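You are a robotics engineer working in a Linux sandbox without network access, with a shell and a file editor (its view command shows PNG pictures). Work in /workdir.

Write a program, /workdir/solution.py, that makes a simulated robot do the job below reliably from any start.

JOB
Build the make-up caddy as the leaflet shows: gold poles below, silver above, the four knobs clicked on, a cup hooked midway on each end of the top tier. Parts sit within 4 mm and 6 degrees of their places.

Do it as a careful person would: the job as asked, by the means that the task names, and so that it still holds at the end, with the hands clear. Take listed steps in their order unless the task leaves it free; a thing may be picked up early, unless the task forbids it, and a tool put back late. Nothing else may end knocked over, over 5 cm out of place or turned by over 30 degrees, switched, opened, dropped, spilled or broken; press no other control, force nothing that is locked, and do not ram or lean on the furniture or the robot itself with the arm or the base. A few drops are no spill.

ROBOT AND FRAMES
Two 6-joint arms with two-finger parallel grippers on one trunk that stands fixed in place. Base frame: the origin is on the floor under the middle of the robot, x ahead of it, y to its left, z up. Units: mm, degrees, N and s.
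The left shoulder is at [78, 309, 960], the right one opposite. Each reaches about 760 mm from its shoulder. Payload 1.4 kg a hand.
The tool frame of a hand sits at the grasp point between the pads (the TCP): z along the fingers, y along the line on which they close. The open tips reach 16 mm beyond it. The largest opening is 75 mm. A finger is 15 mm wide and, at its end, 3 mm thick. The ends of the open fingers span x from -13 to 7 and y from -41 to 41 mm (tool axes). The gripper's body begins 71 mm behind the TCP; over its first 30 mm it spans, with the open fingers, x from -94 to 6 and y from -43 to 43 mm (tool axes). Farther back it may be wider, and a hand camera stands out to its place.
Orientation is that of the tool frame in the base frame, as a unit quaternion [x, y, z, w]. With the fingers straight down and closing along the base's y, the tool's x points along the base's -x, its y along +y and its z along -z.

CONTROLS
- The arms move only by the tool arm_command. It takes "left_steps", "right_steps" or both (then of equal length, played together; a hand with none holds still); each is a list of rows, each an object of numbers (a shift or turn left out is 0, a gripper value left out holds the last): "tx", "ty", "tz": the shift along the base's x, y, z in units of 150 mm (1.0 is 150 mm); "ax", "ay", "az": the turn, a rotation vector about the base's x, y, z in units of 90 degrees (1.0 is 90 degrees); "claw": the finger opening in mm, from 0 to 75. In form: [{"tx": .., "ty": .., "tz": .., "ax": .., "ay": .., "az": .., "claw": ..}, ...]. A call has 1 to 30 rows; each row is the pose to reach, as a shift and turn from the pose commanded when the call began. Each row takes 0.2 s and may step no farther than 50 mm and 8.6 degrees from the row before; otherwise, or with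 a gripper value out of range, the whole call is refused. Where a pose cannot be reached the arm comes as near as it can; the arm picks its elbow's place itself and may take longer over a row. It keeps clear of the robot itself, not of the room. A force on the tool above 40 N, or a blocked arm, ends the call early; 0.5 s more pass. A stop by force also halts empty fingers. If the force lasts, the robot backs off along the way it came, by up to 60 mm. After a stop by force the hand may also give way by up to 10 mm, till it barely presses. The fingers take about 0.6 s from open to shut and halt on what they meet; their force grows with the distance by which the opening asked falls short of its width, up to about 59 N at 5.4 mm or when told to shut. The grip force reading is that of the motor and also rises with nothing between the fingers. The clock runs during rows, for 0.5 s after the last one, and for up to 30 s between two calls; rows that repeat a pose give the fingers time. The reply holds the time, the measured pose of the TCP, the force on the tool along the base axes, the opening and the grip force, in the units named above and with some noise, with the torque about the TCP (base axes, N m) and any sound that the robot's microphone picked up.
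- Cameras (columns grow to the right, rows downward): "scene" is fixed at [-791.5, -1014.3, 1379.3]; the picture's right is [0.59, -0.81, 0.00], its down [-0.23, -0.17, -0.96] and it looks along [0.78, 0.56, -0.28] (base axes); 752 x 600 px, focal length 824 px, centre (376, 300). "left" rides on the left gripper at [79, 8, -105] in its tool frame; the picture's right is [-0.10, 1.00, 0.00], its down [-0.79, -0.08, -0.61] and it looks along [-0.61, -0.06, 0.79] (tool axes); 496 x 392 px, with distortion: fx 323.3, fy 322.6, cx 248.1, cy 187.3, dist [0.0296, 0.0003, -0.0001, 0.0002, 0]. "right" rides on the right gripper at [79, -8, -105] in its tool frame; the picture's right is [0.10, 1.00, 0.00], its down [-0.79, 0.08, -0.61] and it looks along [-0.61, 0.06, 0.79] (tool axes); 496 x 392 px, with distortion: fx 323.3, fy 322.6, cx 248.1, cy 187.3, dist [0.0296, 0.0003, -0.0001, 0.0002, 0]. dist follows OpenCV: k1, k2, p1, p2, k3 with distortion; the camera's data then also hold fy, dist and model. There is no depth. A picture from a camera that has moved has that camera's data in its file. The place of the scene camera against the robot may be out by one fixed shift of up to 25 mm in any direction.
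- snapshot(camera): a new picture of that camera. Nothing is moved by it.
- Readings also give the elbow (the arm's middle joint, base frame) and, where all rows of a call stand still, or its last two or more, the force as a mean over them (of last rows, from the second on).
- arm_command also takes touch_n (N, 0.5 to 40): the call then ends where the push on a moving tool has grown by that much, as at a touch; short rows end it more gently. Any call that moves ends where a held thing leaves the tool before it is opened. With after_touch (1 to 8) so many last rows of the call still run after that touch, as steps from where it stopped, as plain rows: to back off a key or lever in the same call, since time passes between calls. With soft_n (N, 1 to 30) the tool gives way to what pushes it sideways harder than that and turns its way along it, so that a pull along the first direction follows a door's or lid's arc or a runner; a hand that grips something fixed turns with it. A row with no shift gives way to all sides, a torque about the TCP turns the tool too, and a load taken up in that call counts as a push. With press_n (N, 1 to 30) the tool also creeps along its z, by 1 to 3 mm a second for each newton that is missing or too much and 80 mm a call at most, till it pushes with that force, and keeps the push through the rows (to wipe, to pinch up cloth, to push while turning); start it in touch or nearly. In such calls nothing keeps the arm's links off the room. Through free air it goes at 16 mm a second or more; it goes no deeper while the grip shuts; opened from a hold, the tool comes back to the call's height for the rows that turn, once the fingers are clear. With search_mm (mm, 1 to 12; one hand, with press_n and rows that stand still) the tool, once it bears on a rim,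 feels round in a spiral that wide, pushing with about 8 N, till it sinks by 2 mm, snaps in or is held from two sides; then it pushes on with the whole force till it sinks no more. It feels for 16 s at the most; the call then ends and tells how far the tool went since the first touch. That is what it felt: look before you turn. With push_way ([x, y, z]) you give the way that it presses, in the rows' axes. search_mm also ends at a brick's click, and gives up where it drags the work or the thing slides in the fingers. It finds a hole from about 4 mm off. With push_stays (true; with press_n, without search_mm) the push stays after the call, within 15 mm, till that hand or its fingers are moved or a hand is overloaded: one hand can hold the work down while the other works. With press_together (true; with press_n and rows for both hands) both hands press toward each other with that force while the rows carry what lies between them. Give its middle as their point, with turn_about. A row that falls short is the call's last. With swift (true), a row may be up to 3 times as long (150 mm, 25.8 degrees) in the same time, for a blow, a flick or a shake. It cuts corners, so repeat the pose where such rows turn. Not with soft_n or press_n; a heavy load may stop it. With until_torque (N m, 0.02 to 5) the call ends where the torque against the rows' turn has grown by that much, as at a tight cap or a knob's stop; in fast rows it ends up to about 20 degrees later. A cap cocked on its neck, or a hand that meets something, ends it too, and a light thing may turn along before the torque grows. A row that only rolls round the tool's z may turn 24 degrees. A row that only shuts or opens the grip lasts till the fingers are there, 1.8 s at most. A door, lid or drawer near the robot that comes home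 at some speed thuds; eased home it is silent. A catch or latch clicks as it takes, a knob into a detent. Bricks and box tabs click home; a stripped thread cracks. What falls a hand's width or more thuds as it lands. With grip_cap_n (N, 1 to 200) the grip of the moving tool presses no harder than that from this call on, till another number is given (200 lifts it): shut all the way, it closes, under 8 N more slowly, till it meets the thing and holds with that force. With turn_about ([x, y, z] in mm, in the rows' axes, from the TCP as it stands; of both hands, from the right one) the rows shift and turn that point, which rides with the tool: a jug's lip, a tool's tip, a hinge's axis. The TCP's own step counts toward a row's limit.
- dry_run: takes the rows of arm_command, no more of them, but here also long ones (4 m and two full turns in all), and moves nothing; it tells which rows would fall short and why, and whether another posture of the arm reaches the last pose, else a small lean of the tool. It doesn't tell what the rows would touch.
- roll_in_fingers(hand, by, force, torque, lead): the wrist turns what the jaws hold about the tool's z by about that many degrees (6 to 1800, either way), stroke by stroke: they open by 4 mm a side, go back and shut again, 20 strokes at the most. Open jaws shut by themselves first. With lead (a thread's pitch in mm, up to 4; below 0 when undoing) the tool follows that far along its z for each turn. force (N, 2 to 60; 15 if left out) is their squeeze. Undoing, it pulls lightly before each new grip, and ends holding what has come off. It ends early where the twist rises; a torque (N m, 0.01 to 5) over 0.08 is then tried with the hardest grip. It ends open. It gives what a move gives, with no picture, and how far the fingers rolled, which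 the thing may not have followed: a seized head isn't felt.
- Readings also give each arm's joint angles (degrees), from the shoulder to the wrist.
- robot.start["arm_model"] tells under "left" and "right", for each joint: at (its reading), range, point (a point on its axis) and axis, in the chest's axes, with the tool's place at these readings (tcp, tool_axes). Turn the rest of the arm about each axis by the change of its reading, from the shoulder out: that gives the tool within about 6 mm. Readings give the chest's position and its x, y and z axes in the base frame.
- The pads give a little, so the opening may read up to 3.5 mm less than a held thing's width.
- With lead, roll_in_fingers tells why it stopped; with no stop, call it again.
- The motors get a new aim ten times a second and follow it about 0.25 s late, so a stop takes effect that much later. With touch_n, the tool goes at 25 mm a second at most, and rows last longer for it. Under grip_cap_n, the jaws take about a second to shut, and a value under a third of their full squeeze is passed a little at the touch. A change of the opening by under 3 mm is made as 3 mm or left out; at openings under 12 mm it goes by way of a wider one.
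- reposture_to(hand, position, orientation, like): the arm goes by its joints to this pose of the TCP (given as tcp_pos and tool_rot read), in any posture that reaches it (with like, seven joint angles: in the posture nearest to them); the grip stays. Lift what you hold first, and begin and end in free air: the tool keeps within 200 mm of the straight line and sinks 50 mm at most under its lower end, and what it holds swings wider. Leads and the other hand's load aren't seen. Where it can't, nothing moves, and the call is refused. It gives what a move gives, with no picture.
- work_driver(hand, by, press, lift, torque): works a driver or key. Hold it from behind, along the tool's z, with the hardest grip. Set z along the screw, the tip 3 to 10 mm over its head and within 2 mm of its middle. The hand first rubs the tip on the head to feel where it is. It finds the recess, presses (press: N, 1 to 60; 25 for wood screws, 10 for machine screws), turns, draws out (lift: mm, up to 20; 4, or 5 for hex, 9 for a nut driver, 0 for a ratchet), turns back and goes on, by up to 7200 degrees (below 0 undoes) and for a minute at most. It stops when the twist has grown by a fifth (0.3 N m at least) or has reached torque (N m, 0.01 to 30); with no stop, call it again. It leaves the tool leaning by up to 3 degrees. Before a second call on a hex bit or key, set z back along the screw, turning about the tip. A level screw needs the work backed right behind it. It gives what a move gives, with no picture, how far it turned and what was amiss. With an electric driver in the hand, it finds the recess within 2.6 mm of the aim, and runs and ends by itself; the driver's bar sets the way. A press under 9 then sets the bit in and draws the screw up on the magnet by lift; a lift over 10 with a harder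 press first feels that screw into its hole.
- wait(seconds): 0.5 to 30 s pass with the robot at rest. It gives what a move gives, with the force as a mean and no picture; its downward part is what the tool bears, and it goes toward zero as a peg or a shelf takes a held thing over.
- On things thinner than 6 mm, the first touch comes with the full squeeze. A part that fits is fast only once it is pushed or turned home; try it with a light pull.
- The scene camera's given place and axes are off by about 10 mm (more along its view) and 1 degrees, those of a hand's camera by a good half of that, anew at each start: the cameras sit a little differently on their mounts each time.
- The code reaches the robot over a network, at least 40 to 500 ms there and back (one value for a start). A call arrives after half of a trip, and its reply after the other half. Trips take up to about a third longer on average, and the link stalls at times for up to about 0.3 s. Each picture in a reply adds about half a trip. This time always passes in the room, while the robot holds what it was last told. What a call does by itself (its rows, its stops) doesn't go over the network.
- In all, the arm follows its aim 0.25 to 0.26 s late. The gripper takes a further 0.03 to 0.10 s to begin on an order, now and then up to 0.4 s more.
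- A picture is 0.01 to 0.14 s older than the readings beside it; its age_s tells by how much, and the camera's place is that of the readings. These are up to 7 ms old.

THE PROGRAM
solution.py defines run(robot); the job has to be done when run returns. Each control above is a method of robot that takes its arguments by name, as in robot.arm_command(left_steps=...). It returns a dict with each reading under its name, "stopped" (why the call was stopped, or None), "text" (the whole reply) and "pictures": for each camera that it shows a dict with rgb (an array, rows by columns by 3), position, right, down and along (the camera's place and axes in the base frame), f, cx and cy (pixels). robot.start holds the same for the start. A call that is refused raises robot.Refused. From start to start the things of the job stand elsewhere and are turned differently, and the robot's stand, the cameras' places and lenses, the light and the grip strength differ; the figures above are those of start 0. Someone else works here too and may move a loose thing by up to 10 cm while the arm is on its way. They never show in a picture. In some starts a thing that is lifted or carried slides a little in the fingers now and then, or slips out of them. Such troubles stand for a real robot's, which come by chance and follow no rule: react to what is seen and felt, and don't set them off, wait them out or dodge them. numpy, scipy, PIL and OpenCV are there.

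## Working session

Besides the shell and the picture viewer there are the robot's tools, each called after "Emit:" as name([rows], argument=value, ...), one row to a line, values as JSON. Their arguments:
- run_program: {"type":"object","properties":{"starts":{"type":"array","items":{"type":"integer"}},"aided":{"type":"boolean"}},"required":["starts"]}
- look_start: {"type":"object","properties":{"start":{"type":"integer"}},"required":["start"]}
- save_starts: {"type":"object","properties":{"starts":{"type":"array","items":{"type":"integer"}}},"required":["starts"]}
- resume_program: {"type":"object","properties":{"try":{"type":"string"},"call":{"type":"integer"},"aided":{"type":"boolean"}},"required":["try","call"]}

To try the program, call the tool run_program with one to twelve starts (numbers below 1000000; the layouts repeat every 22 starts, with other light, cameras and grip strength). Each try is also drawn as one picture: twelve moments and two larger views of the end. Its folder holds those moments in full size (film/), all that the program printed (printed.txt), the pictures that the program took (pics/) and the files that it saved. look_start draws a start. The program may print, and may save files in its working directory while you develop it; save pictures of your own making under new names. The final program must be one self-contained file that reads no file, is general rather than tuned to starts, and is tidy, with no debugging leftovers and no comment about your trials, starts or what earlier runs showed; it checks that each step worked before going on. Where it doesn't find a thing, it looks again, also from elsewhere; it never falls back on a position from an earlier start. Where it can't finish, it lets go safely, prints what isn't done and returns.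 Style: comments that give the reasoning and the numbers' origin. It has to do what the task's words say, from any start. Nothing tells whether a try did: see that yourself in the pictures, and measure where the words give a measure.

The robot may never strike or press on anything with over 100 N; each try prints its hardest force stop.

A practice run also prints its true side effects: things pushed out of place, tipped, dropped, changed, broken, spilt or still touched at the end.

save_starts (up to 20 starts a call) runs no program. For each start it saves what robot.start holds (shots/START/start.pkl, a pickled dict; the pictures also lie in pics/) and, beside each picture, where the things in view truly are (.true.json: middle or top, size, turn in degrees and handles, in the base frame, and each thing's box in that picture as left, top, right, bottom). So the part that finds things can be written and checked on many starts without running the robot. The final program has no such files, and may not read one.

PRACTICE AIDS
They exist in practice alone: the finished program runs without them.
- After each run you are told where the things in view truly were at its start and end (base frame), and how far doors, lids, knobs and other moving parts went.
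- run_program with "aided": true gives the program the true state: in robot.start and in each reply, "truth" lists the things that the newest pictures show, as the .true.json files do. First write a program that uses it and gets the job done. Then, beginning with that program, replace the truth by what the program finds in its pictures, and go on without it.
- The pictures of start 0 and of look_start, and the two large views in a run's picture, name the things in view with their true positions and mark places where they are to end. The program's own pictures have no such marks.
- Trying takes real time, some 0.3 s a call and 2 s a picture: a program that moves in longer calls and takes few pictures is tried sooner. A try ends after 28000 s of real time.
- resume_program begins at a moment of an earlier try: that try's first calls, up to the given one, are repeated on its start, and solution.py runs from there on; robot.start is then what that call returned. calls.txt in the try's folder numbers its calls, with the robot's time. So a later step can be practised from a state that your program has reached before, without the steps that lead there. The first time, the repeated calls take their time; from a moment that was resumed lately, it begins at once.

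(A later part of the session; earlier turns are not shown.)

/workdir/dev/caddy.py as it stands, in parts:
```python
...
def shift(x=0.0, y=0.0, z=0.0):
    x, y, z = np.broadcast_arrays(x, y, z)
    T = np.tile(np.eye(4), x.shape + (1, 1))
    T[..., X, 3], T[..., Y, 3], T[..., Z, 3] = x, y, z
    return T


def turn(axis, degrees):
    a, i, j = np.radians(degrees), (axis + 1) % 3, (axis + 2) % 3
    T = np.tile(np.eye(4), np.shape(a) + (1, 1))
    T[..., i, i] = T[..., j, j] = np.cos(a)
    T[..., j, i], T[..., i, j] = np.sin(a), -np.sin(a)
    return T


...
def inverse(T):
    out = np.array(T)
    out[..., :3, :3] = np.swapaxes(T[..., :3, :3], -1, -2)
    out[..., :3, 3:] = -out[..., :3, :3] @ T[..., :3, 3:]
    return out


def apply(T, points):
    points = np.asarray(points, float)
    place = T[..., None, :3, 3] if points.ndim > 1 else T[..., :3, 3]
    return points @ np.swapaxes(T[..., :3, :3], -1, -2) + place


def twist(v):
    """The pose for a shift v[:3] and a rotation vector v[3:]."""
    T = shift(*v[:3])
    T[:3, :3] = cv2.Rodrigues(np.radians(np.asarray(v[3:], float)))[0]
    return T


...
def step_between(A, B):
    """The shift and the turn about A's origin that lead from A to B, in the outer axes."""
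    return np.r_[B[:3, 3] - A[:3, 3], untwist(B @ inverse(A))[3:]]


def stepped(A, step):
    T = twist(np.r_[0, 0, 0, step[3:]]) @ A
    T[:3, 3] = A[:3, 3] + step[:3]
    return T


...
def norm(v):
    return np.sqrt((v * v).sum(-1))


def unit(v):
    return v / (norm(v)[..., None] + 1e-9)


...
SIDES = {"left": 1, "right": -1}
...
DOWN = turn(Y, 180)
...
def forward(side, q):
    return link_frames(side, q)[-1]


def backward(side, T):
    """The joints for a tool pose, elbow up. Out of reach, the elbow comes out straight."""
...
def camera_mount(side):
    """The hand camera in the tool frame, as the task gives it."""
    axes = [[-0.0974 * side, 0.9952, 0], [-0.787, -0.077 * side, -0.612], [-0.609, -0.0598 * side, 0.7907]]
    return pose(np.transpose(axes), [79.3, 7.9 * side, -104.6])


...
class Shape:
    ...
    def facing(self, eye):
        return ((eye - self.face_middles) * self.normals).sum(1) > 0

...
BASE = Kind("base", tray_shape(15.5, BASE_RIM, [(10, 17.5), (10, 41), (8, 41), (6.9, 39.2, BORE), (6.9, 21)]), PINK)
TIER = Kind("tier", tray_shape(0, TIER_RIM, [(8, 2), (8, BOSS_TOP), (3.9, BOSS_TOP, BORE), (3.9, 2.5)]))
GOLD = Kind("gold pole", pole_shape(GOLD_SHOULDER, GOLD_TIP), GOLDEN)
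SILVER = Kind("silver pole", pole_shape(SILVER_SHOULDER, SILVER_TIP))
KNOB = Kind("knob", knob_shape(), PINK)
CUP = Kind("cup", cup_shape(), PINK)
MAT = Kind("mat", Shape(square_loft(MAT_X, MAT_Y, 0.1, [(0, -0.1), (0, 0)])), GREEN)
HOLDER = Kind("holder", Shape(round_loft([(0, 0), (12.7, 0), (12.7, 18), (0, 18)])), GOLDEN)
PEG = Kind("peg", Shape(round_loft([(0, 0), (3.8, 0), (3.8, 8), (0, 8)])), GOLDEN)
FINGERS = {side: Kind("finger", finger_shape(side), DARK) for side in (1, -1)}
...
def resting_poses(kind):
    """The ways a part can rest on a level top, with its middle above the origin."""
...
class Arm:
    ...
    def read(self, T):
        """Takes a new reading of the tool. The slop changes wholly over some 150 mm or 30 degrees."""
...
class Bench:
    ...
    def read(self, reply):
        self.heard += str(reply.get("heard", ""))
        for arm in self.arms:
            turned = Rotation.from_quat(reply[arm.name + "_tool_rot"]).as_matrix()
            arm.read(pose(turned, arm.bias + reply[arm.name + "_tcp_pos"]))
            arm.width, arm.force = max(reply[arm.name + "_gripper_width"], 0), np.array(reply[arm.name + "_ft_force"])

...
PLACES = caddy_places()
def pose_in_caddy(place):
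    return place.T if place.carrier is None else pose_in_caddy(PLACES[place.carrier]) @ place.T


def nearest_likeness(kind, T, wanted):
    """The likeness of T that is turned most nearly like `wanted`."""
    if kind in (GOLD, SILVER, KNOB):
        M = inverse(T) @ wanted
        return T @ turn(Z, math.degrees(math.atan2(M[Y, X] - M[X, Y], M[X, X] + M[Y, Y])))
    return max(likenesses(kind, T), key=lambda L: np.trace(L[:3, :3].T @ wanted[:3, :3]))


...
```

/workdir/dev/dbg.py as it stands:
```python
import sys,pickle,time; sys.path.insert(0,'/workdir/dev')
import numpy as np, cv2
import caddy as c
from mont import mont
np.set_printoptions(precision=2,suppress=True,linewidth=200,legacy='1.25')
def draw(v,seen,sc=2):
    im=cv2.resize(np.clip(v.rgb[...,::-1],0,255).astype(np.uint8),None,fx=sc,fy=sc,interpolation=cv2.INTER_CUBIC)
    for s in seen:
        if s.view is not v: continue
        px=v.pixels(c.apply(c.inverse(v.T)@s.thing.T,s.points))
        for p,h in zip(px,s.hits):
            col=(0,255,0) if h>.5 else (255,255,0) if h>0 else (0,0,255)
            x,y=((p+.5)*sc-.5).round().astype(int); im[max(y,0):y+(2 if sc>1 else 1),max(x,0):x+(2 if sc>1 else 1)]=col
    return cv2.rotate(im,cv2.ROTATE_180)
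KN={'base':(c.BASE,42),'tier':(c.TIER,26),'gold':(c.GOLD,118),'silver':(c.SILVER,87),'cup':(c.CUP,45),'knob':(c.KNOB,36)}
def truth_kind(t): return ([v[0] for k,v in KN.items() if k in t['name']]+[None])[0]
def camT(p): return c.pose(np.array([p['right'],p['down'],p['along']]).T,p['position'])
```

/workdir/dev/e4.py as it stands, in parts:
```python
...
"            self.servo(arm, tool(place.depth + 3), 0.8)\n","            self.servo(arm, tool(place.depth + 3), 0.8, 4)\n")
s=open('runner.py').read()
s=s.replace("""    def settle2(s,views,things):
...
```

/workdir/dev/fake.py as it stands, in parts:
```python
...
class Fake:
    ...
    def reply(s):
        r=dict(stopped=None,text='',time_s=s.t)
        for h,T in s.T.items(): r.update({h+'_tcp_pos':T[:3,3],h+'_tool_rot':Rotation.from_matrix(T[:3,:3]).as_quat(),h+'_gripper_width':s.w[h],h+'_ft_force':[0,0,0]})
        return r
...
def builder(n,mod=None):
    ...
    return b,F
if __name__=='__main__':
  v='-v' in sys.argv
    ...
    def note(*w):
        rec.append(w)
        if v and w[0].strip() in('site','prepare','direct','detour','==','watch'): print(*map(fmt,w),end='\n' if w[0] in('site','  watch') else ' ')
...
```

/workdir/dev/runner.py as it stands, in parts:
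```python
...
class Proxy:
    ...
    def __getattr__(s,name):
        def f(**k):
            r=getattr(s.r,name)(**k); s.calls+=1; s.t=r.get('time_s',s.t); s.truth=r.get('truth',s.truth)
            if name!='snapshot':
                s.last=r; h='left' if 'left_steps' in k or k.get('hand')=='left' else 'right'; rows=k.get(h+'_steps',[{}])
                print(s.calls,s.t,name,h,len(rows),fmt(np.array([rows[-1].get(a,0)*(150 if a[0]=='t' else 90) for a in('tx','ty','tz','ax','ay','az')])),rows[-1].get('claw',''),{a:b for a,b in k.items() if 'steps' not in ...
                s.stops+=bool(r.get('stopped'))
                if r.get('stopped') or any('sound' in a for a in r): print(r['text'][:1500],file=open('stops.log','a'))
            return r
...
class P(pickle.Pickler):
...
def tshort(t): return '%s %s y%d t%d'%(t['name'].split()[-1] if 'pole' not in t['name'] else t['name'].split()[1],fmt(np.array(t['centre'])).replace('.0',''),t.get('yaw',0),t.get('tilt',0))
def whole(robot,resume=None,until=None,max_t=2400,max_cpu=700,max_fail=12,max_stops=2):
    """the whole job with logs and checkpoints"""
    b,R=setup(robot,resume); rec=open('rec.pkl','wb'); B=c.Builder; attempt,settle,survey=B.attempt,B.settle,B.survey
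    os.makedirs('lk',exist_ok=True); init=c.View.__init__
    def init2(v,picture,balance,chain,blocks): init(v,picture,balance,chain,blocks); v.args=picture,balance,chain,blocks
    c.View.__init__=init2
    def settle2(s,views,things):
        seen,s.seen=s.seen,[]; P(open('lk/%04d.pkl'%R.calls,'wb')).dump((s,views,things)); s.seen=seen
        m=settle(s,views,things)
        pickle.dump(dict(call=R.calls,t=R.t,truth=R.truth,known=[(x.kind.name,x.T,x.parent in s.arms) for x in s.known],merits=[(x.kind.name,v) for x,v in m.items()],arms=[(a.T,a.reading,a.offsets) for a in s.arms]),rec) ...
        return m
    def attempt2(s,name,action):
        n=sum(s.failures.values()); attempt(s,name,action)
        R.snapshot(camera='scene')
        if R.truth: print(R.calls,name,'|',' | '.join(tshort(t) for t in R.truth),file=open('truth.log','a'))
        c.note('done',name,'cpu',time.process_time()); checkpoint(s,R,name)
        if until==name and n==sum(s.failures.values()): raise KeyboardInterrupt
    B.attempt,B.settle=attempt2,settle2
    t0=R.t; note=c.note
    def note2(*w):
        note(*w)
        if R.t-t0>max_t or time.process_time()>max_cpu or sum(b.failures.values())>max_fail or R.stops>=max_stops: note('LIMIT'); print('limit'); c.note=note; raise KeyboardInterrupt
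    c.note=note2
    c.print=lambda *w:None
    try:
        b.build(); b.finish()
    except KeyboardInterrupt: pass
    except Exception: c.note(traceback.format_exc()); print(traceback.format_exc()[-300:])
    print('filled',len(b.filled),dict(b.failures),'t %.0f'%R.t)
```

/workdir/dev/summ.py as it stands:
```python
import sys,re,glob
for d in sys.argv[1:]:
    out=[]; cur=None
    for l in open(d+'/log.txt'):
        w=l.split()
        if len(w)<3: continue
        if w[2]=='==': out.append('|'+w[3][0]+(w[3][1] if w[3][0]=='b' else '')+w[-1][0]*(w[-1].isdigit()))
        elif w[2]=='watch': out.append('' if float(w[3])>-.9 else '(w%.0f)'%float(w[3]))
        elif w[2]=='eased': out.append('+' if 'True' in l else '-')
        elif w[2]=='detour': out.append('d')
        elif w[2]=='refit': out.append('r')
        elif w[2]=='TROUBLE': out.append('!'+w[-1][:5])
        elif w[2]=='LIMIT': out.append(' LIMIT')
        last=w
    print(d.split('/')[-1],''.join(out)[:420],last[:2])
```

```bash
cd /workdir/dev; cat > sim.py <<'E'
"""crude offline world with rendered pictures: finds crashes in rarely used code. usage: sim.py layout [fault@event ...]"""
from fake import *
COL={BASE:(200,110,135),KNOB:(200,110,135),CUP:(200,110,135),TIER:(215,215,212),GOLD:(180,135,45),HOLDER:(130,100,55),PEG:(130,100,55),SILVER:(170,172,178),MAT:(55,92,64)}
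class Sim:
    class Refused(Exception): pass
    def __init__(s,n,faults=()):
        b,_=builder(n); s.rng=np.random.default_rng(int(n)); s.obj=[dict(k=t.kind,T=t.T,hand=None,place=None) for t in b.known]; s.mat=b.mat.T
        s.cmd={h:shift(270,440*d,985)@DOWN for h,d in SIDES.items()}; s.T=dict(s.cmd); s.w={h:75. for h in SIDES}; s.F={h:0 for h in SIDES}
        s.off={h:s.rng.normal(size=6)*[.3,.6,.6,1.5,1.5,1.5] for h in SIDES}; s.mount={h:camera_mount(d)@twist(s.rng.normal(size=6)*[3,3,3,.3,.3,.3]) for h,d in SIDES.items()}
        s.t=0; s.heard=''; s.start=s.reply(); s.faults=list(faults); s.count=collections.Counter()
    def tool(s,h): return forward(SIDES[h],backward(SIDES[h],s.T[h])+s.off[h])
    def reply(s):
        r=dict(stopped=None,text='',time_s=s.t,heard=s.heard); s.heard=''
        for h,T in s.T.items(): r.update({h+'_tcp_pos':T[:3,3],h+'_tool_rot':Rotation.from_matrix(T[:3,:3]).as_quat(),h+'_gripper_width':s.w[h],h+'_ft_force':[0,0,s.F[h]]})
        return r
    def dry_run(s,**k): return dict(text='')
    def goals(s,o):
        base=next(x for x in s.obj if x['k'] is BASE); taken={x['place'] for x in s.obj}|{'base'}
        for p in PLACES.values():
            for flip in (0,180):
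                if p.kind is o['k'] and p.carrier in taken:
                    G=base['T']@turn(Z,flip)@pose_in_caddy(p)
                    if not any(x is not o and x['k'] is o['k'] and norm(x['T'][:3,3]-G[:3,3])<5 for x in s.obj): yield p,G
    def support(s,o):
        for p,G in s.goals(o):
            d=o['T'][:3,3]-G[:3,3]
            if norm(d[:2])<12 and d[2]>-40: return (d[2],p,G) if norm(d[:2])<2.5+(o['k'] is CUP)*4 else (d[2]-p.depth,None,None)
        return apply(o['T'],o['k'].skin)[:,2].min()-754,None,None
    def fall(s,o,rest=None,kick=0):
        k=o['k']; m=apply(o['T'],k.shape.middle)+kick*unit(s.rng.normal(size=3)); R=resting_poses(k); o['hand']=o['place']=None
        c=shift(m[0],m[1],754)@turn(Z,np.arange(0,360,2))[:,None]@np.array(R[1:] if k in(GOLD,SILVER) else R[:1] if rest is None else [R[rest]]); c=c.reshape(-1,4,4)
        sc=c[:,:3,2]@o['T'][:3,2]+(c[:,:3,0]@o['T'][:3,0] if k in(BASE,TIER,CUP) else 0)
        o['T']=c[s.rng.integers(len(c)) if kick else sc.argmax()]
    def event(s,name,o):
        key=name+'-'+o['k'].name.split()[0]; s.count[key]+=1
        for f in s.faults:
            what,when=f.split('@')
            if when==key+str(s.count[key]):
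                print('FAULT',f); caddy.note('FAULT',f); h=o['hand']
                if what=='drop': s.fall(o,kick=25); s.w[h]=0
                if what=='dropside': s.fall(o,2,25); s.w[h]=0
                if what=='slide': o['rel']=shift(3,0,4+8)@turn(Y,12)@shift(z=-8)@o['rel']
                if what=='swivel': o['rel']=shift(z=10)@turn(Y,70)@shift(z=-10)@o['rel']
                if what=='vanish': s.obj=[x for x in s.obj if x is not o]; s.w[h]=0
                if what.startswith('move'):
                    c=[x for x in s.obj if x['k'].name==what[4:] and not x['hand'] and not x['place']]; x=c[0]
                    for _ in range(500):
                        D=shift(*s.rng.uniform(-70,70,2))@shift(*x['T'][:3,3])@turn(Z,s.rng.uniform(-20,20))@shift(*-x['T'][:3,3])
                        group=[x]+[y for y in s.obj if y['place'] and x['k'] is BASE]
                        tree=cKDTree(np.concatenate([apply(y['T'],y['k'].skin) for y in s.obj[1:] if not any(y is g for g in group) and y['k'] is not PEG]))
                        if tree.query(apply(D@x['T'],x['k'].skin))[0].min()>12 and norm(apply(D,x['T'][:3,3])-x['T'][:3,3])>30: break
                    for y in group: y['T']=D@y['T']
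    def arm_command(s,left_steps=None,right_steps=None,**kw):
        h,rows=('left',left_steps) if left_steps else ('right',right_steps); assert len(rows)<=30
        T0=P0=s.cmd[h]
        for r in rows:
            T=stepped(T0,np.array([r[a] for a in('tx','ty','tz','ax','ay','az')])*[150,150,150,90,90,90]); d=step_between(P0,T); P0=T
            assert norm(d[:3])<=50 and norm(d[3:])<=8.6,d
        s.cmd[h]=T; s.T[h]=shift(*s.rng.normal(size=3)*.3)@T; s.F[h]=0; s.t+=.9+.2*len(rows); claw=rows[-1].get('claw')
        o=next((o for o in s.obj if o['hand']==h),None)
        if o and len(rows)>6: s.event('carry',o)
        if o and o['hand']:
            o['T']=s.tool(h)@o['rel']; gap,p,G=s.support(o)
            if gap<0 and not(o['k'] in(GOLD,SILVER) and gap<-15):
                s.T[h]=shift(z=-gap)@s.T[h]; s.F[h]=-gap*.9; o['T']=s.tool(h)@o['rel']
                if p and o['k'] is KNOB and s.F[h]>14 and not o.get('snap'): o['snap']=1; s.heard='snap'
            if claw:
                gap,p,G=s.support(o); o['hand']=None; s.w[h]=claw
                if p and gap<p.depth: o['T']=nearest_likeness(o['k'],G,o['T']); o['place']=p.name
                else: s.fall(o)
        elif claw is not None:
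            was,s.w[h]=s.w[h],claw
            for o in s.obj if claw==0 else ():
                if o['k'] in(MAT,HOLDER,PEG): continue
                p=apply(inverse(s.tool(h))@o['T'],o['k'].skin); p=p[(p[:,2]<16)&(p[:,2]>-10)&(p[:,0]<7)&(p[:,0]>-7+(p[:,2]-16)*.9)&(abs(p[:,1])<was/2)]
                if len(p)>3:
                    s.w[h]=max(np.ptp(p[:,1])-.8,2); o['hand']=h; o['place']=None; o['rel']=shift(y=-(p[:,1].max()+p[:,1].min())/2)@inverse(s.tool(h))@o['T']; s.event('grip',o); break
        return s.reply()
    def snapshot(s,camera):
        s.t+=1
        if camera=='scene': return dict(truth=None)
        C=s.tool(camera)@s.mount[camera]; Ci=inverse(C); im=np.full((784,992,3),150,np.uint8); faces=[]
        def px(p): xy=p[:,:2]/p[:,2:]; return (([248.1,187.3]+[323.3,322.6]*xy*(1+.03*np.minimum((xy*xy).sum(1,keepdims=True),1.5)))*2+.5)*8
        def poly(p,col):
            p=np.concatenate([a+np.linspace(0,1,12 if norm(a-b)>60 else 2)[:,None]*(b-a) for a,b in zip(p,np.roll(p,1,0))]+[a+np.linspace(0,1,40)[:,None]*(b-a) for a,b in zip(p,np.roll(p,1,0)) if a[2]<12 or b[2]<12]); p=p[p[:,2]>12]
            if len(p)>2: cv2.fillConvexPoly(im,cv2.convexHull(np.clip(px(p),-6e4,6e4).astype(np.int32)),[float(x) for x in col],shift=3)
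        for x,y in itertools.product(range(-4,4),range(-10,10)): poly(apply(Ci@s.mat,np.array([[0,0,0],[1,0,0],[1,1,0],[0,1,0]])*[40.2,38.2,0]+[x*40,y*38,0]),COL[MAT])
        items=[(o['k'].shape,o['T'],COL[o['k']]) for o in s.obj[1:]]+[(FINGERS[d].shape,s.tool(h)@shift(y=d*s.w[h]/2),(35,35,35)) for h in SIDES for d in(1,-1)]
        for sh,T,col in items:
            S=Ci@T; P=apply(S,sh.points)
            if P[:,2].max()<12: continue
            for f in np.flatnonzero(sh.facing(inverse(S)[:3,3])):
                q=P[sh.faces[f]]; n=T[:3,:3]@unit(sh.normals[f]); shade=np.array(col)*(.72+.25*n[2]+.1*n[0]+.06*n[1])
                m=int(norm(q[1]-q[0])/25)+1
                for j in range(m):
                    a,b=j/m,(j+1.02)/m; r=np.array([q[0]+a*(q[1]-q[0]),q[0]+b*(q[1]-q[0]),q[3]+b*(q[2]-q[3]),q[3]+a*(q[2]-q[3])])
                    if r[:,2].min()>12: faces.append((norm(r.mean(0))+25*(n[2]>.9 and sh.radius>100 and norm(q[2]-q[1])>30),r,shade))
        for _,r,col in sorted(faces,key=lambda f:-f[0]): cv2.fillConvexPoly(im,px(r).astype(np.int32),[float(x) for x in col],shift=3)
        rgb=np.clip(cv2.GaussianBlur(cv2.resize(im,None,fx=.5,fy=.5,interpolation=cv2.INTER_AREA),(0,0),.6)+s.rng.normal(size=(392,496,3))*1.5,0,255).astype(np.uint8)
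        G=s.T[camera]@camera_mount(SIDES[camera])
        return dict(time_s=s.t,pictures={camera:dict(rgb=rgb,f=323.3,fy=322.6,cx=248.1,cy=187.3,dist=[.03],position=G[:3,3],right=G[:3,0],down=G[:3,1],along=G[:3,2])})
if __name__=='__main__':
    d='/workdir/tmp/sim_'+sys.argv[1]; shutil.rmtree(d,True); os.makedirs(d); os.chdir(d); caddy.note=lambda *a:None
    S=Sim(sys.argv[1],sys.argv[2:]); whole(S,max_t=9000,max_cpu=1500,max_fail=50,dump=False); print('placed',sum(bool(o['place']) for o in S.obj),'held',[o['k'].name for o in S.obj if o['hand']])
E
python3 - <<'E'
s=open('runner.py').read()
s=s.replace("max_stops=2):","max_stops=2,dump=True):").replace("        seen,s.seen=s.seen,[]; P(open('lk","        if dump: seen,s.seen=s.seen,[]; P(open('lk")
open('runner.py','w').write(s)
E
(timeout 560 python3 sim.py 7 > ../tmp/f1.txt 2>&1 &); timeout 560 python3 sim.py 3 drop@carry-gold1 slide@carry-silver1 movetier@grip-gold2 swivel@carry-knob2 > ../tmp/f2.txt 2>&1; cat ../tmp/f[12].txt; python3 summ.py ../tmp/sim_*
```

```text
FAULT drop@carry-gold1
FAULT movetier@grip-gold2
filled 4 {'gold pole 1': 1, 'gold pole 4': 6} t 902
placed 3 held []
sim_3 |bad|g1!hand|g1+|g2+|g3+|g4r!found|g4!found|g4!found|g4!found|g4!found|g4!found ['617', '902']
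sim_7 |ba|g1+|g2+|g3+|g4+|l+|s1+|s2+|s3+|s4+|ur+|k1----!home|k1----!home|k1d----!home|k1----!home|k1----!home|k1d----!home|k1----!home|k1----!home|k2----!home|k2-- ['1153', '1496']
```

```bash
cd /workdir/dev; pkill -f sim.py; grep -A28 -m1 "== knob 1" ../tmp/sim_7/log.txt | grep -v merit | head -12; grep -A200 -m1 "== knob 1" ../tmp/sim_7/log.txt | grep -E "gap|push|eased" | head -16;  grep -A60 FAULT ../tmp/sim_3/log.txt | grep -v merit | head -40
```

```text
463 621 == knob 1
463 621  direct (2.46 3.30 inf 1.76) right
467 629     look ((knob 0.92))
467 629   pick knob [-0.2 0.1 0.0 0.0 0.0 -0.1]
469 632     look ((knob 0.92))
469 632   pick knob [-0.2 0.2 0.0 0.0 0.0 -0.1]
470 633   at [0.6 0.1 0.1 0.0 -0.0 0.0] [0.0 0.0 0.0]
471 635   width 20.00 21
473 638     look ((knob 0.81))
473 638   held [-0.7 -0.1 -1.1 -0.1 0.7 -0.1] 20.00
473 638   watch -0.25 214 [32.8 237.5 47.7] False
476 642     look ((tier 0.95))
483 653   gap 12 [-0.4 -0.2 21.7 0.1 -0.2 -0.0] [0.0 0.1 0.4 0.1 -0.2 -0.0]
487 657   gap 3 [0.2 -0.3 12.4 0.1 -0.1 0.0] [0.1 0.0 -0.0 0.1 -0.1 0.0]
488 658   push [-0.7 -0.1 -5.3 -0.0 0.0 -0.0] 991.58 [0.0 0.0 0.0] -0.33 
489 659   push [-0.0 0.5 -4.6 -0.0 0.0 -0.0] 986.95 [0.0 0.0 0.0] 0.05 
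490 661   push [0.1 -0.8 -2.5 -0.0 -0.0 0.0] 984.47 [0.0 0.0 2.6] 2.57 
491 662   push [0.1 0.0 0.0 -0.0 0.0 -0.0] 984.48 [0.0 0.0 6.7] 7.58 
492 664   push [-10.9 -2.4 -23.7 -1.4 4.1 0.7] 960.79 [0.0 0.0 0.0] 0.41 
493 666   eased [-0.5 -1.1 0.9 -0.0 0.0 -0.0] [0.0 0.0 0.0] False 
499 673   gap 12 [-0.1 -0.0 21.1 -0.0 0.0 -0.0] [-0.0 -0.0 -0.0 -0.0 0.0 -0.0]
503 677   gap 3 [0.1 -0.2 12.3 -0.0 0.0 -0.0] [-0.0 -0.0 -0.0 -0.0 0.0 -0.0]
504 678   push [0.4 0.0 -5.7 -0.0 0.0 -0.0] 991.06 [0.0 0.0 0.0] -0.72 
505 680   push [-0.2 -0.3 -4.6 -0.0 0.0 -0.0] 986.49 [0.0 0.0 0.0] -0.29 
506 681   push [0.1 -0.2 -2.1 -0.0 0.0 -0.0] 984.37 [0.0 0.0 2.4] 2.59 
507 682   push [-0.2 0.2 0.0 0.0 0.0 -0.0] 984.38 [0.0 0.0 6.4] 7.60 
508 684   push [-11.3 -3.0 -24.2 -1.4 4.0 0.7] 960.18 [0.0 0.0 0.0] -0.15 
509 686   eased [-0.3 -0.4 0.9 -0.0 0.0 -0.0] [0.0 0.0 0.0] False 
119 165 FAULT drop@carry-gold1
120 171 TROUBLE gold pole 1 the gold pole slipped out of the right hand
121 171 done gold pole 1 cpu 69.21
177 257   review gold pole 0.84 None
177 257   review gold pole 0.86 None
177 257   review gold pole 0.92 None
177 257   review silver pole 0.95 None
177 257   review silver pole 0.95 None
177 257   review silver pole 0.96 None
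177 257   review silver pole 0.96 None
177 257   review base 0.96 [1.7 1.5 0.3 -0.0 -0.2 1.1]
177 257   review tier 0.87 None
177 257   review tier 0.89 None
177 257   review cup 0.96 None
177 257   review cup 0.97 None
177 257   review knob 0.91 None
177 257   review knob 0.93 None
177 257   review knob 0.91 None
177 257   review knob 0.91 None
177 257 find gold pole 0 [417.9 194.5 758.7]
177 257 find gold pole 0.13 [386.3 247.7 761.2]
177 257 find gold pole 0.18 [382.4 248.7 762.3]
188 277   closer 0.20 [383.7 247.2 761.8]
188 277 find gold pole 0.03 [397.8 214.4 763.3]
188 277 find gold pole 0.02 [399.2 241.7 750.4]
188 277 == gold pole 1
188 277 prepare cup [631.8 131.7 776.4] False 0.33
188 277 prepare cup [458.0 -168.2 776.5] False 2.03
188 277 prepare knob [509.8 351.3 763.9] False 0.07
188 277 prepare knob [510.4 -195.4 764.0] False 0.22
188 277 prepare knob [452.2 306.8 763.9] False 0.05
188 277 prepare knob [409.2 447.8 755.0] False 0.67
188 277  direct (0.29 1.37 0.84) right
192 282     look ((gold pole 0.95))
192 282   pick gold pole [-0.0 0.1 0.1 0.0 -0.0 -0.0]
194 285     look ((gold pole 0.96))
194 285   pick gold pole [-0.2 -0.3 0.1 -0.0 -0.0 -0.0]
195 286   at [-0.7 0.2 0.3 -0.0 -0.0 -0.0] [0.0 0.0 0.0]
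195 286 FAULT movetier@grip-gold2
196 288   width 13.12 14
```

```bash
cd /workdir/dev; python3 - <<'E'
s=open('sim.py').read()
s=s.replace("""        o['T']=c[s.rng.integers(len(c)) if kick else sc.argmax()]
""","""        o['T']=c[sc.argmax()]
        if kick:
            tree=cKDTree(np.concatenate([apply(y['T'],y['k'].skin) for y in s.obj[1:] if y is not o]))
            for j in range(999):
                o['T']=shift(*s.rng.normal(size=2)*j*.5)@c[s.rng.integers(len(c))]
                if tree.query(apply(o['T'],k.skin))[0].min()>3 and o['T'][0,3]>230: break
""")
s=s.replace("        s.cmd[h]=T; s.T[h]=","        was,pressed=s.T[h],s.F[h]>3; s.cmd[h]=T; s.T[h]=")
s=s.replace("        if o and len(rows)>6: s.event","        if o and pressed and T[2,3]<was[2,3]-2: s.T[h]=shift(z=T[2,3]-was[2,3])@was\n        if o and len(rows)>6 and not pressed: s.event")
open('sim.py','w').write(s)
E
cat > ../tmp/q1.sh <<'E'
cd /workdir/dev
for a in "3 drop@carry-gold1 slide@carry-silver1 movetier@grip-gold3 swivel@carry-knob3" "7 drop@carry-silver2 dropside@carry-cup1 movebase@grip-gold2 drop@carry-knob2" "12 drop@carry-tier1 moveknob@grip-gold1 movebase@grip-silver2 swivel@carry-gold2" "9 vanish@carry-knob3 slide@carry-tier1 movecup@grip-tier2 swivel@carry-cup1"; do
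 echo "## $a"; nice -n 19 python3 sim.py $a
done
E
nohup bash ../tmp/q1.sh > ../tmp/q1.txt 2>&1 &
cd ..
```

```text
(no output)
```

Emit:
run_program(starts=[1,3,16,18,4,13,14,7], aided=true)

```text
start 1: the program ran to its end; ended at 1479 s after 949 calls; force stops 1, the hardest at 43 N; side effects: caddy cup0 is still touched; picture: runs/015_start1/film.png
truly, at the start (base frame, mm): pink caddy base middle [498.0, -82.0, 775.0], turned -92.0 degrees; white caddy tier middle [587.0, 155.0, 767.0], turned 92.0 degrees; white caddy tier middle [529.0, -348.0, 767.0], turned -92.0 degrees; long gold pole middle [349.0, 268.0, 813.0], turned -92.0 degrees; short silver pole middle [327.0, -421.0, 797.0], turned -92.0 degrees; long gold pole middle [348.0, 216.0, 813.0], turned -92.0 degrees; short silver pole middle [328.0, -369.0, 797.0], turned -92.0 degrees; long gold pole middle [346.0, 164.0, 813.0], turned -92.0 degrees; short silver pole middle [330.0, -317.0, 797.0], turned -92.0 degrees; long gold pole middle [344.0, 112.0, 813.0], turned -92.0 degrees; short silver pole middle [332.0, -265.0, 797.0], turned -92.0 degrees; pink hanging cup middle [417.0, 64.0, 776.0], turned 140.0 degrees; pink hanging cup middle [415.0, -330.0, 776.0], turned 18.0 degrees; pink ball knob middle [685.0, -12.0, 755.0], turned 51.0 degrees; pink ball knob middle [456.0, 230.0, 764.0], turned 154.0 degrees; pink ball knob middle [620.0, -171.0, 758.0], turned 7.0 degrees
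truly, at the end (base frame, mm): pink caddy base middle [430.0, -18.0, 775.0], turned -97.0 degrees; white caddy tier middle [431.0, -20.0, 877.0], turned 82.0 degrees; white caddy tier middle [432.0, -22.0, 956.0], turned -100.0 degrees; long gold pole middle [490.0, 62.0, 833.0], turned -63.0 degrees; short silver pole middle [465.0, -116.0, 920.0], turned -112.0 degrees; long gold pole middle [395.0, 75.0, 833.0], turned -108.0 degrees; short silver pole middle [370.0, -100.0, 920.0], turned -137.0 degrees; long gold pole middle [371.0, -100.0, 833.0], turned -86.0 degrees; short silver pole middle [398.0, 73.0, 920.0], turned -43.0 degrees; long gold pole middle [466.0, -113.0, 833.0], turned -92.0 degrees; short silver pole middle [493.0, 58.0, 920.0], turned -89.0 degrees; pink hanging cup middle [485.0, 77.0, 993.0], turned 166.0 degrees; pink hanging cup middle [416.0, -331.0, 776.0], turned 18.0 degrees; pink ball knob middle [464.0, -117.0, 973.0], turned 92.0 degrees; pink ball knob middle [494.0, 52.0, 975.0], turned 168.0 degrees; pink ball knob middle [370.0, -100.0, 973.0], turned -103.0 degrees
limit
filled 15 {'base': 1, 'cup 1': 2} t 1479

start 3: the program ran to its end; ended at 2048 s after 1412 calls; force stops 1, the hardest at 40 N; side effects: none; picture: runs/015_start3/film.png
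truly, at the start (base frame, mm): pink caddy base middle [505.0, 47.0, 775.0], turned 104.0 degrees; white caddy tier middle [662.0, 255.0, 766.0], turned -167.0 degrees; white caddy tier middle [620.0, -190.0, 767.0], turned -81.0 degrees; long gold pole middle [373.0, 395.0, 813.0], turned -87.0 degrees; short silver pole middle [407.0, -294.0, 797.0], turned -87.0 degrees; long gold pole middle [375.0, 343.0, 813.0], turned -87.0 degrees; short silver pole middle [405.0, -242.0, 797.0], turned -87.0 degrees; long gold pole middle [378.0, 292.0, 813.0], turned -87.0 degrees; short silver pole middle [402.0, -190.0, 797.0], turned -87.0 degrees; long gold pole middle [380.0, 240.0, 813.0], turned -87.0 degrees; short silver pole middle [399.0, -138.0, 797.0], turned -87.0 degrees; pink hanging cup middle [632.0, 132.0, 776.0], turned 61.0 degrees; pink hanging cup middle [458.0, -168.0, 776.0], turned 116.0 degrees; pink ball knob middle [409.0, 448.0, 754.0], turned 108.0 degrees; pink ball knob middle [452.0, 307.0, 764.0], turned -32.0 degrees; pink ball knob middle [382.0, -20.0, 764.0], turned -148.0 degrees
truly, at the end (base frame, mm): pink caddy base middle [425.0, 3.0, 775.0], turned 93.0 degrees; white caddy tier middle [462.0, -129.0, 864.0], turned 141.0 degrees; white caddy tier middle [425.0, 8.0, 877.0], turned -86.0 degrees; long gold pole middle [468.0, 96.0, 833.0], turned -98.0 degrees; short silver pole middle [478.0, -71.0, 921.0], turned -112.0 degrees; long gold pole middle [372.0, 90.0, 833.0], turned -121.0 degrees; short silver pole middle [372.0, 92.0, 920.0], turned -105.0 degrees; long gold pole middle [382.0, -85.0, 833.0], turned -75.0 degrees; short silver pole middle [467.0, 99.0, 920.0], turned -133.0 degrees; long gold pole middle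 [478.0, -79.0, 833.0], turned -143.0 degrees; short silver pole middle [383.0, -83.0, 920.0], turned -162.0 degrees; pink hanging cup middle [438.0, -399.0, 22.0], turned 35.0 degrees; pink ball knob middle [452.0, -234.0, 764.0], turned 52.0 degrees; pink ball knob middle [587.0, -183.0, 764.0], turned 38.0 degrees; pink ball knob middle [559.0, -201.0, 764.0], turned -47.0 degrees; pink ball knob middle [523.0, -189.0, 763.0], turned -43.0 degrees
limit
filled 16 {'gold pole 4': 1, 'knob 4': 1, 'cup 1': 1, 'cup 2': 8} t 2048

start 16: the program ran to its end; ended at 1165 s after 771 calls; force stops 1, the hardest at 46 N; side effects: none; picture: runs/015_start16/film.png
truly, at the start (base frame, mm): pink caddy base middle [462.0, -132.0, 775.0], turned 77.0 degrees; white caddy tier middle [569.0, 142.0, 767.0], turned -83.0 degrees; white caddy tier middle [552.0, -405.0, 767.0], turned -81.0 degrees; long gold pole middle [352.0, 243.0, 813.0], turned -92.0 degrees; short silver pole middle [326.0, -446.0, 797.0], turned -92.0 degrees; long gold pole middle [350.0, 191.0, 813.0], turned -92.0 degrees; short silver pole middle [328.0, -394.0, 797.0], turned -92.0 degrees; long gold pole middle [348.0, 139.0, 813.0], turned -92.0 degrees; short silver pole middle [330.0, -342.0, 797.0], turned -92.0 degrees; long gold pole middle [346.0, 87.0, 813.0], turned -92.0 degrees; short silver pole middle [332.0, -290.0, 797.0], turned -92.0 degrees; pink hanging cup middle [426.0, 196.0, 776.0], turned -72.0 degrees; pink hanging cup middle [422.0, -363.0, 776.0], turned -169.0 degrees; pink ball knob middle [714.0, 8.0, 755.0], turned -120.0 degrees; pink ball knob middle [263.0, 132.0, 755.0], turned 47.0 degrees; pink ball knob middle [425.0, -300.0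, 764.0], turned 91.0 degrees
truly, at the end (base frame, mm): pink caddy base middle [431.0, -45.0, 775.0], turned 88.0 degrees; white caddy tier middle [431.0, -45.0, 877.0], turned -92.0 degrees; white caddy tier middle [431.0, -45.0, 955.0], turned -92.0 degrees; long gold pole middle [483.0, 41.0, 833.0], turned -33.0 degrees; short silver pole middle [476.0, -134.0, 919.0], turned -92.0 degrees; long gold pole middle [387.0, 45.0, 833.0], turned -17.0 degrees; short silver pole middle [387.0, 45.0, 919.0], turned -91.0 degrees; long gold pole middle [380.0, -131.0, 833.0], turned -61.0 degrees; short silver pole middle [380.0, -131.0, 920.0], turned -92.0 degrees; long gold pole middle [476.0, -135.0, 833.0], turned -107.0 degrees; short silver pole middle [483.0, 41.0, 919.0], turned -62.0 degrees; pink hanging cup middle [426.0, 196.0, 776.0], turned -72.0 degrees; pink hanging cup middle [422.0, -363.0, 776.0], turned -169.0 degrees; pink ball knob middle [714.0, 8.0, 755.0], turned -120.0 degrees; pink ball knob middle [483.0, 41.0, 973.0], turned 155.0 degrees; pink ball knob middle [476.0, -134.0, 973.0], turned -96.0 degrees
limit
filled 13 {'knob 2': 3} t 1165

start 18: the program ran to its end; ended at 1316 s after 845 calls; force stops 0; side effects: none; picture: runs/015_start18/film.png
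truly, at the start (base frame, mm): pink caddy base middle [499.0, 97.0, 775.0], turned 43.0 degrees; white caddy tier middle [482.0, 324.0, 767.0], turned -90.0 degrees; white caddy tier middle [466.0, -277.0, 767.0], turned 91.0 degrees; long gold pole middle [282.0, 405.0, 813.0], turned -90.0 degrees; short silver pole middle [279.0, -285.0, 797.0], turned -90.0 degrees; long gold pole middle [282.0, 353.0, 813.0], turned -90.0 degrees; short silver pole middle [279.0, -233.0, 797.0], turned -90.0 degrees; long gold pole middle [282.0, 301.0, 813.0], turned -90.0 degrees; short silver pole middle [280.0, -181.0, 797.0], turned -90.0 degrees; long gold pole middle [281.0, 249.0, 813.0], turned -90.0 degrees; short silver pole middle [280.0, -129.0, 797.0], turned -90.0 degrees; pink hanging cup middle [357.0, 265.0, 776.0], turned 90.0 degrees; pink hanging cup middle [359.0, -201.0, 776.0], turned 0.0 degrees; pink ball knob middle [387.0, 413.0, 764.0], turned 75.0 degrees; pink ball knob middle [241.0, 130.0, 763.0], turned -130.0 degrees; pink ball knob middle [318.0, -126.0, 764.0], turned -1.0 degrees
truly, at the end (base frame, mm): pink caddy base middle [426.0, 5.0, 775.0], turned 89.0 degrees; white caddy tier middle [426.0, 6.0, 877.0], turned -91.0 degrees; white caddy tier middle [426.0, 5.0, 955.0], turned 89.0 degrees; long gold pole middle [476.0, 93.0, 833.0], turned -93.0 degrees; short silver pole middle [473.0, -84.0, 919.0], turned -136.0 degrees; long gold pole middle [380.0, 94.0, 833.0], turned -124.0 degrees; short silver pole middle [377.0, -82.0, 919.0], turned -150.0 degrees; long gold pole middle [377.0, -82.0, 833.0], turned -88.0 degrees; short silver pole middle [379.0, 94.0, 919.0], turned -45.0 degrees; long gold pole middle [473.0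, -84.0, 833.0], turned -134.0 degrees; short silver pole middle [476.0, 93.0, 919.0], turned -61.0 degrees; pink hanging cup middle [427.0, 118.0, 948.0], turned 179.0 degrees; pink hanging cup middle [426.0, -108.0, 948.0], turned -1.0 degrees; pink ball knob middle [377.0, -82.0, 973.0], turned 179.0 degrees; pink ball knob middle [476.0, 93.0, 973.0], turned -178.0 degrees; pink ball knob middle [379.0, 94.0, 973.0], turned -177.0 degrees
filled 17 {'gold pole 4': 1} t 1315

start 4: the program ran to its end; ended at 1626 s after 942 calls; force stops 0; side effects: none; picture: runs/015_start4/film.png
truly, at the start (base frame, mm): pink caddy base middle [590.0, -57.0, 775.0], turned -88.0 degrees; white caddy tier middle [577.0, 236.0, 767.0], turned -2.0 degrees; white caddy tier middle [641.0, -321.0, 767.0], turned -88.0 degrees; long gold pole middle [417.0, 281.0, 813.0], turned -88.0 degrees; short silver pole middle [444.0, -409.0, 797.0], turned -88.0 degrees; long gold pole middle [419.0, 229.0, 813.0], turned -88.0 degrees; short silver pole middle [442.0, -357.0, 797.0], turned -88.0 degrees; long gold pole middle [421.0, 177.0, 813.0], turned -88.0 degrees; short silver pole middle [440.0, -305.0, 797.0], turned -88.0 degrees; long gold pole middle [423.0, 125.0, 813.0], turned -88.0 degrees; short silver pole middle [438.0, -253.0, 797.0], turned -88.0 degrees; pink hanging cup middle [699.0, 53.0, 776.0], turned -55.0 degrees; pink hanging cup middle [399.0, -360.0, 776.0], turned -179.0 degrees; pink ball knob middle [442.0, 325.0, 759.0], turned 87.0 degrees; pink ball knob middle [479.0, 79.0, 764.0], turned 123.0 degrees; pink ball knob middle [478.0, -200.0, 764.0], turned 6.0 degrees
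truly, at the end (base frame, mm): pink caddy base middle [449.0, -7.0, 775.0], turned -87.0 degrees; white caddy tier middle [449.0, -7.0, 877.0], turned -87.0 degrees; white caddy tier middle [610.0, -323.0, 767.0], turned -88.0 degrees; long gold pole middle [493.0, 83.0, 833.0], turned -54.0 degrees; short silver pole middle [400.0, -305.0, 761.0], turned -51.0 degrees; long gold pole middle [397.0, 78.0, 833.0], turned -97.0 degrees; short silver pole middle [397.0, 78.0, 920.0], turned -42.0 degrees; long gold pole middle [406.0, -97.0, 833.0], turned -53.0 degrees; short silver pole middle [437.0, 60.0, 875.0], turned -79.0 degrees; long gold pole middle [501.0, -93.0, 833.0], turned -121.0 degrees; short silver pole middle [483.0, -41.0, 875.0], turned 14.0 degrees; pink hanging cup middle [584.0, 101.0, 776.0], turned -157.0 degrees; pink hanging cup middle [382.0, -387.0, 773.0], turned -171.0 degrees; pink ball knob middle [440.0, 325.0, 759.0], turned 109.0 degrees; pink ball knob middle [529.0, -413.0, 763.0], turned 166.0 degrees; pink ball knob middle [478.0, -199.0, 764.0], turned -10.0 degrees
filled 9 {'silver pole 1': 1, 'silver pole 2': 1, 'silver pole 4': 8} t 1625

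start 13: the program ran to its end; ended at 1532 s after 925 calls; force stops 0; side effects: none; picture: runs/015_start13/film.png
truly, at the start (base frame, mm): pink caddy base middle [656.0, -104.0, 775.0], turned 15.0 degrees; white caddy tier middle [649.0, 242.0, 767.0], turned 88.0 degrees; white caddy tier middle [658.0, -432.0, 767.0], turned 73.0 degrees; long gold pole middle [452.0, 246.0, 813.0], turned -91.0 degrees; short silver pole middle [439.0, -444.0, 797.0], turned -91.0 degrees; long gold pole middle [451.0, 194.0, 813.0], turned -91.0 degrees; short silver pole middle [440.0, -392.0, 797.0], turned -91.0 degrees; long gold pole middle [450.0, 142.0, 813.0], turned -91.0 degrees; short silver pole middle [441.0, -340.0, 797.0], turned -91.0 degrees; long gold pole middle [449.0, 90.0, 813.0], turned -91.0 degrees; short silver pole middle [442.0, -288.0, 797.0], turned -91.0 degrees; pink hanging cup middle [526.0, 79.0, 776.0], turned -22.0 degrees; pink hanging cup middle [532.0, -353.0, 776.0], turned -171.0 degrees; pink ball knob middle [532.0, 231.0, 764.0], turned -56.0 degrees; pink ball knob middle [662.0, 7.0, 764.0], turned -165.0 degrees; pink ball knob middle [484.0, -236.0, 764.0], turned -59.0 degrees
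truly, at the end (base frame, mm): pink caddy base middle [462.0, -44.0, 775.0], turned 89.0 degrees; white caddy tier middle [462.0, -44.0, 877.0], turned 89.0 degrees; white caddy tier middle [462.0, -44.0, 955.0], turned 89.0 degrees; long gold pole middle [511.0, 44.0, 833.0], turned -62.0 degrees; long gold pole middle [416.0, 46.0, 833.0], turned -93.0 degrees; short silver pole middle [415.0, 46.0, 919.0], turned -91.0 degrees; long gold pole middle [412.0, -131.0, 833.0], turned -77.0 degrees; short silver pole middle [412.0, -131.0, 919.0], turned -121.0 degrees; short silver pole middle [511.0, 44.0, 919.0], turned -44.0 degrees; pink hanging cup middle [464.0, 70.0, 948.0], turned 179.0 degrees; pink hanging cup middle [460.0, -157.0, 948.0], turned -1.0 degrees; pink ball knob middle [511.0, 44.0, 973.0], turned 95.0 degrees; pink ball knob middle [508.0, -132.0, 973.0], turned -172.0 degrees; pink ball knob middle [412.0, -131.0, 973.0], turned -68.0 degrees; pink ball knob middle [415.0, 46.0, 973.0], turned -85.0 degrees
filled 17 {'base': 1} t 1531

start 14: the program ran to its end; ended at 1551 s after 894 calls; force stops 0; side effects: none; picture: runs/015_start14/film.png
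truly, at the start (base frame, mm): pink caddy base middle [547.0, -136.0, 775.0], turned 79.0 degrees; white caddy tier middle [580.0, 179.0, 767.0], turned 64.0 degrees; white caddy tier middle [548.0, -364.0, 767.0], turned -87.0 degrees; long gold pole middle [319.0, 236.0, 813.0], turned -87.0 degrees; short silver pole middle [352.0, -453.0, 797.0], turned -87.0 degrees; long gold pole middle [321.0, 184.0, 813.0], turned -87.0 degrees; short silver pole middle [349.0, -401.0, 797.0], turned -87.0 degrees; long gold pole middle [324.0, 132.0, 813.0], turned -87.0 degrees; short silver pole middle [347.0, -349.0, 797.0], turned -87.0 degrees; long gold pole middle [326.0, 80.0, 813.0], turned -87.0 degrees; short silver pole middle [344.0, -297.0, 797.0], turned -87.0 degrees; pink hanging cup middle [338.0, -1.0, 776.0], turned 159.0 degrees; pink hanging cup middle [423.0, -334.0, 776.0], turned -95.0 degrees; pink ball knob middle [395.0, 85.0, 764.0], turned 136.0 degrees; pink ball knob middle [394.0, 23.0, 764.0], turned -87.0 degrees; pink ball knob middle [423.0, -237.0, 764.0], turned 130.0 degrees
truly, at the end (base frame, mm): pink caddy base middle [420.0, -45.0, 775.0], turned 93.0 degrees; white caddy tier middle [420.0, -44.0, 955.0], turned 93.0 degrees; white caddy tier middle [420.0, -45.0, 877.0], turned -87.0 degrees; long gold pole middle [464.0, 45.0, 833.0], turned -28.0 degrees; short silver pole middle [472.0, -131.0, 919.0], turned -102.0 degrees; long gold pole middle [368.0, 41.0, 833.0], turned -73.0 degrees; short silver pole middle [368.0, 41.0, 919.0], turned -88.0 degrees; long gold pole middle [376.0, -135.0, 833.0], turned -71.0 degrees; short silver pole middle [376.0, -135.0, 919.0], turned -133.0 degrees; long gold pole middle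 [472.0, -131.0, 833.0], turned -162.0 degrees; short silver pole middle [464.0, 45.0, 919.0], turned -45.0 degrees; pink hanging cup middle [414.0, 69.0, 948.0], turned -177.0 degrees; pink hanging cup middle [425.0, -158.0, 948.0], turned 3.0 degrees; pink ball knob middle [464.0, 45.0, 973.0], turned -77.0 degrees; pink ball knob middle [368.0, 41.0, 973.0], turned 63.0 degrees; pink ball knob middle [376.0, -135.0, 973.0], turned -175.0 degrees
filled 17 {'base': 1, 'knob 3': 1} t 1551

start 7: the program ran to its end; ended at 807 s after 561 calls; force stops 1, the hardest at 40 N; side effects: none; picture: runs/015_start7/film.png
truly, at the start (base frame, mm): pink caddy base middle [505.0, -156.0, 775.0], turned 27.0 degrees; white caddy tier middle [567.0, 123.0, 766.0], turned 16.0 degrees; white caddy tier middle [509.0, -499.0, 767.0], turned -79.0 degrees; long gold pole middle [282.0, 203.0, 813.0], turned -89.0 degrees; short silver pole middle [295.0, -487.0, 797.0], turned -89.0 degrees; long gold pole middle [283.0, 151.0, 813.0], turned -89.0 degrees; short silver pole middle [294.0, -435.0, 797.0], turned -89.0 degrees; long gold pole middle [284.0, 99.0, 813.0], turned -89.0 degrees; short silver pole middle [293.0, -383.0, 797.0], turned -89.0 degrees; long gold pole middle [285.0, 47.0, 813.0], turned -89.0 degrees; short silver pole middle [292.0, -331.0, 797.0], turned -89.0 degrees; pink hanging cup middle [339.0, 131.0, 776.0], turned 36.0 degrees; pink hanging cup middle [342.0, -440.0, 776.0], turned 155.0 degrees; pink ball knob middle [350.0, 272.0, 755.0], turned -12.0 degrees; pink ball knob middle [389.0, 192.0, 764.0], turned 132.0 degrees; pink ball knob middle [236.0, -263.0, 758.0], turned -126.0 degrees
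truly, at the end (base frame, mm): pink caddy base middle [440.0, -81.0, 775.0], turned 91.0 degrees; white caddy tier middle [571.0, 124.0, 766.0], turned 17.0 degrees; white caddy tier middle [440.0, -81.0, 877.0], turned -89.0 degrees; long gold pole middle [487.0, 8.0, 833.0], turned -31.0 degrees; short silver pole middle [490.0, -168.0, 919.0], turned -89.0 degrees; long gold pole middle [391.0, 6.0, 833.0], turned -60.0 degrees; short silver pole middle [394.0, -169.0, 919.0], turned -74.0 degrees; long gold pole middle [394.0, -169.0, 833.0], turned -104.0 degrees; short silver pole middle [392.0, 7.0, 919.0], turned -103.0 degrees; long gold pole middle [489.0, -168.0, 833.0], turned -148.0 degrees; short silver pole middle [487.0, 7.0, 920.0], turned -44.0 degrees; pink hanging cup middle [339.0, 131.0, 776.0], turned 36.0 degrees; pink hanging cup middle [342.0, -441.0, 776.0], turned 155.0 degrees; pink ball knob middle [390.0, 192.0, 764.0], turned 132.0 degrees; pink ball knob middle [490.0, -495.0, 763.0], turned -85.0 degrees; pink ball knob middle [271.0, -286.0, 764.0], turned 117.0 degrees
filled 10 {'silver pole 2': 1, 'upper tier': 8} t 806
```

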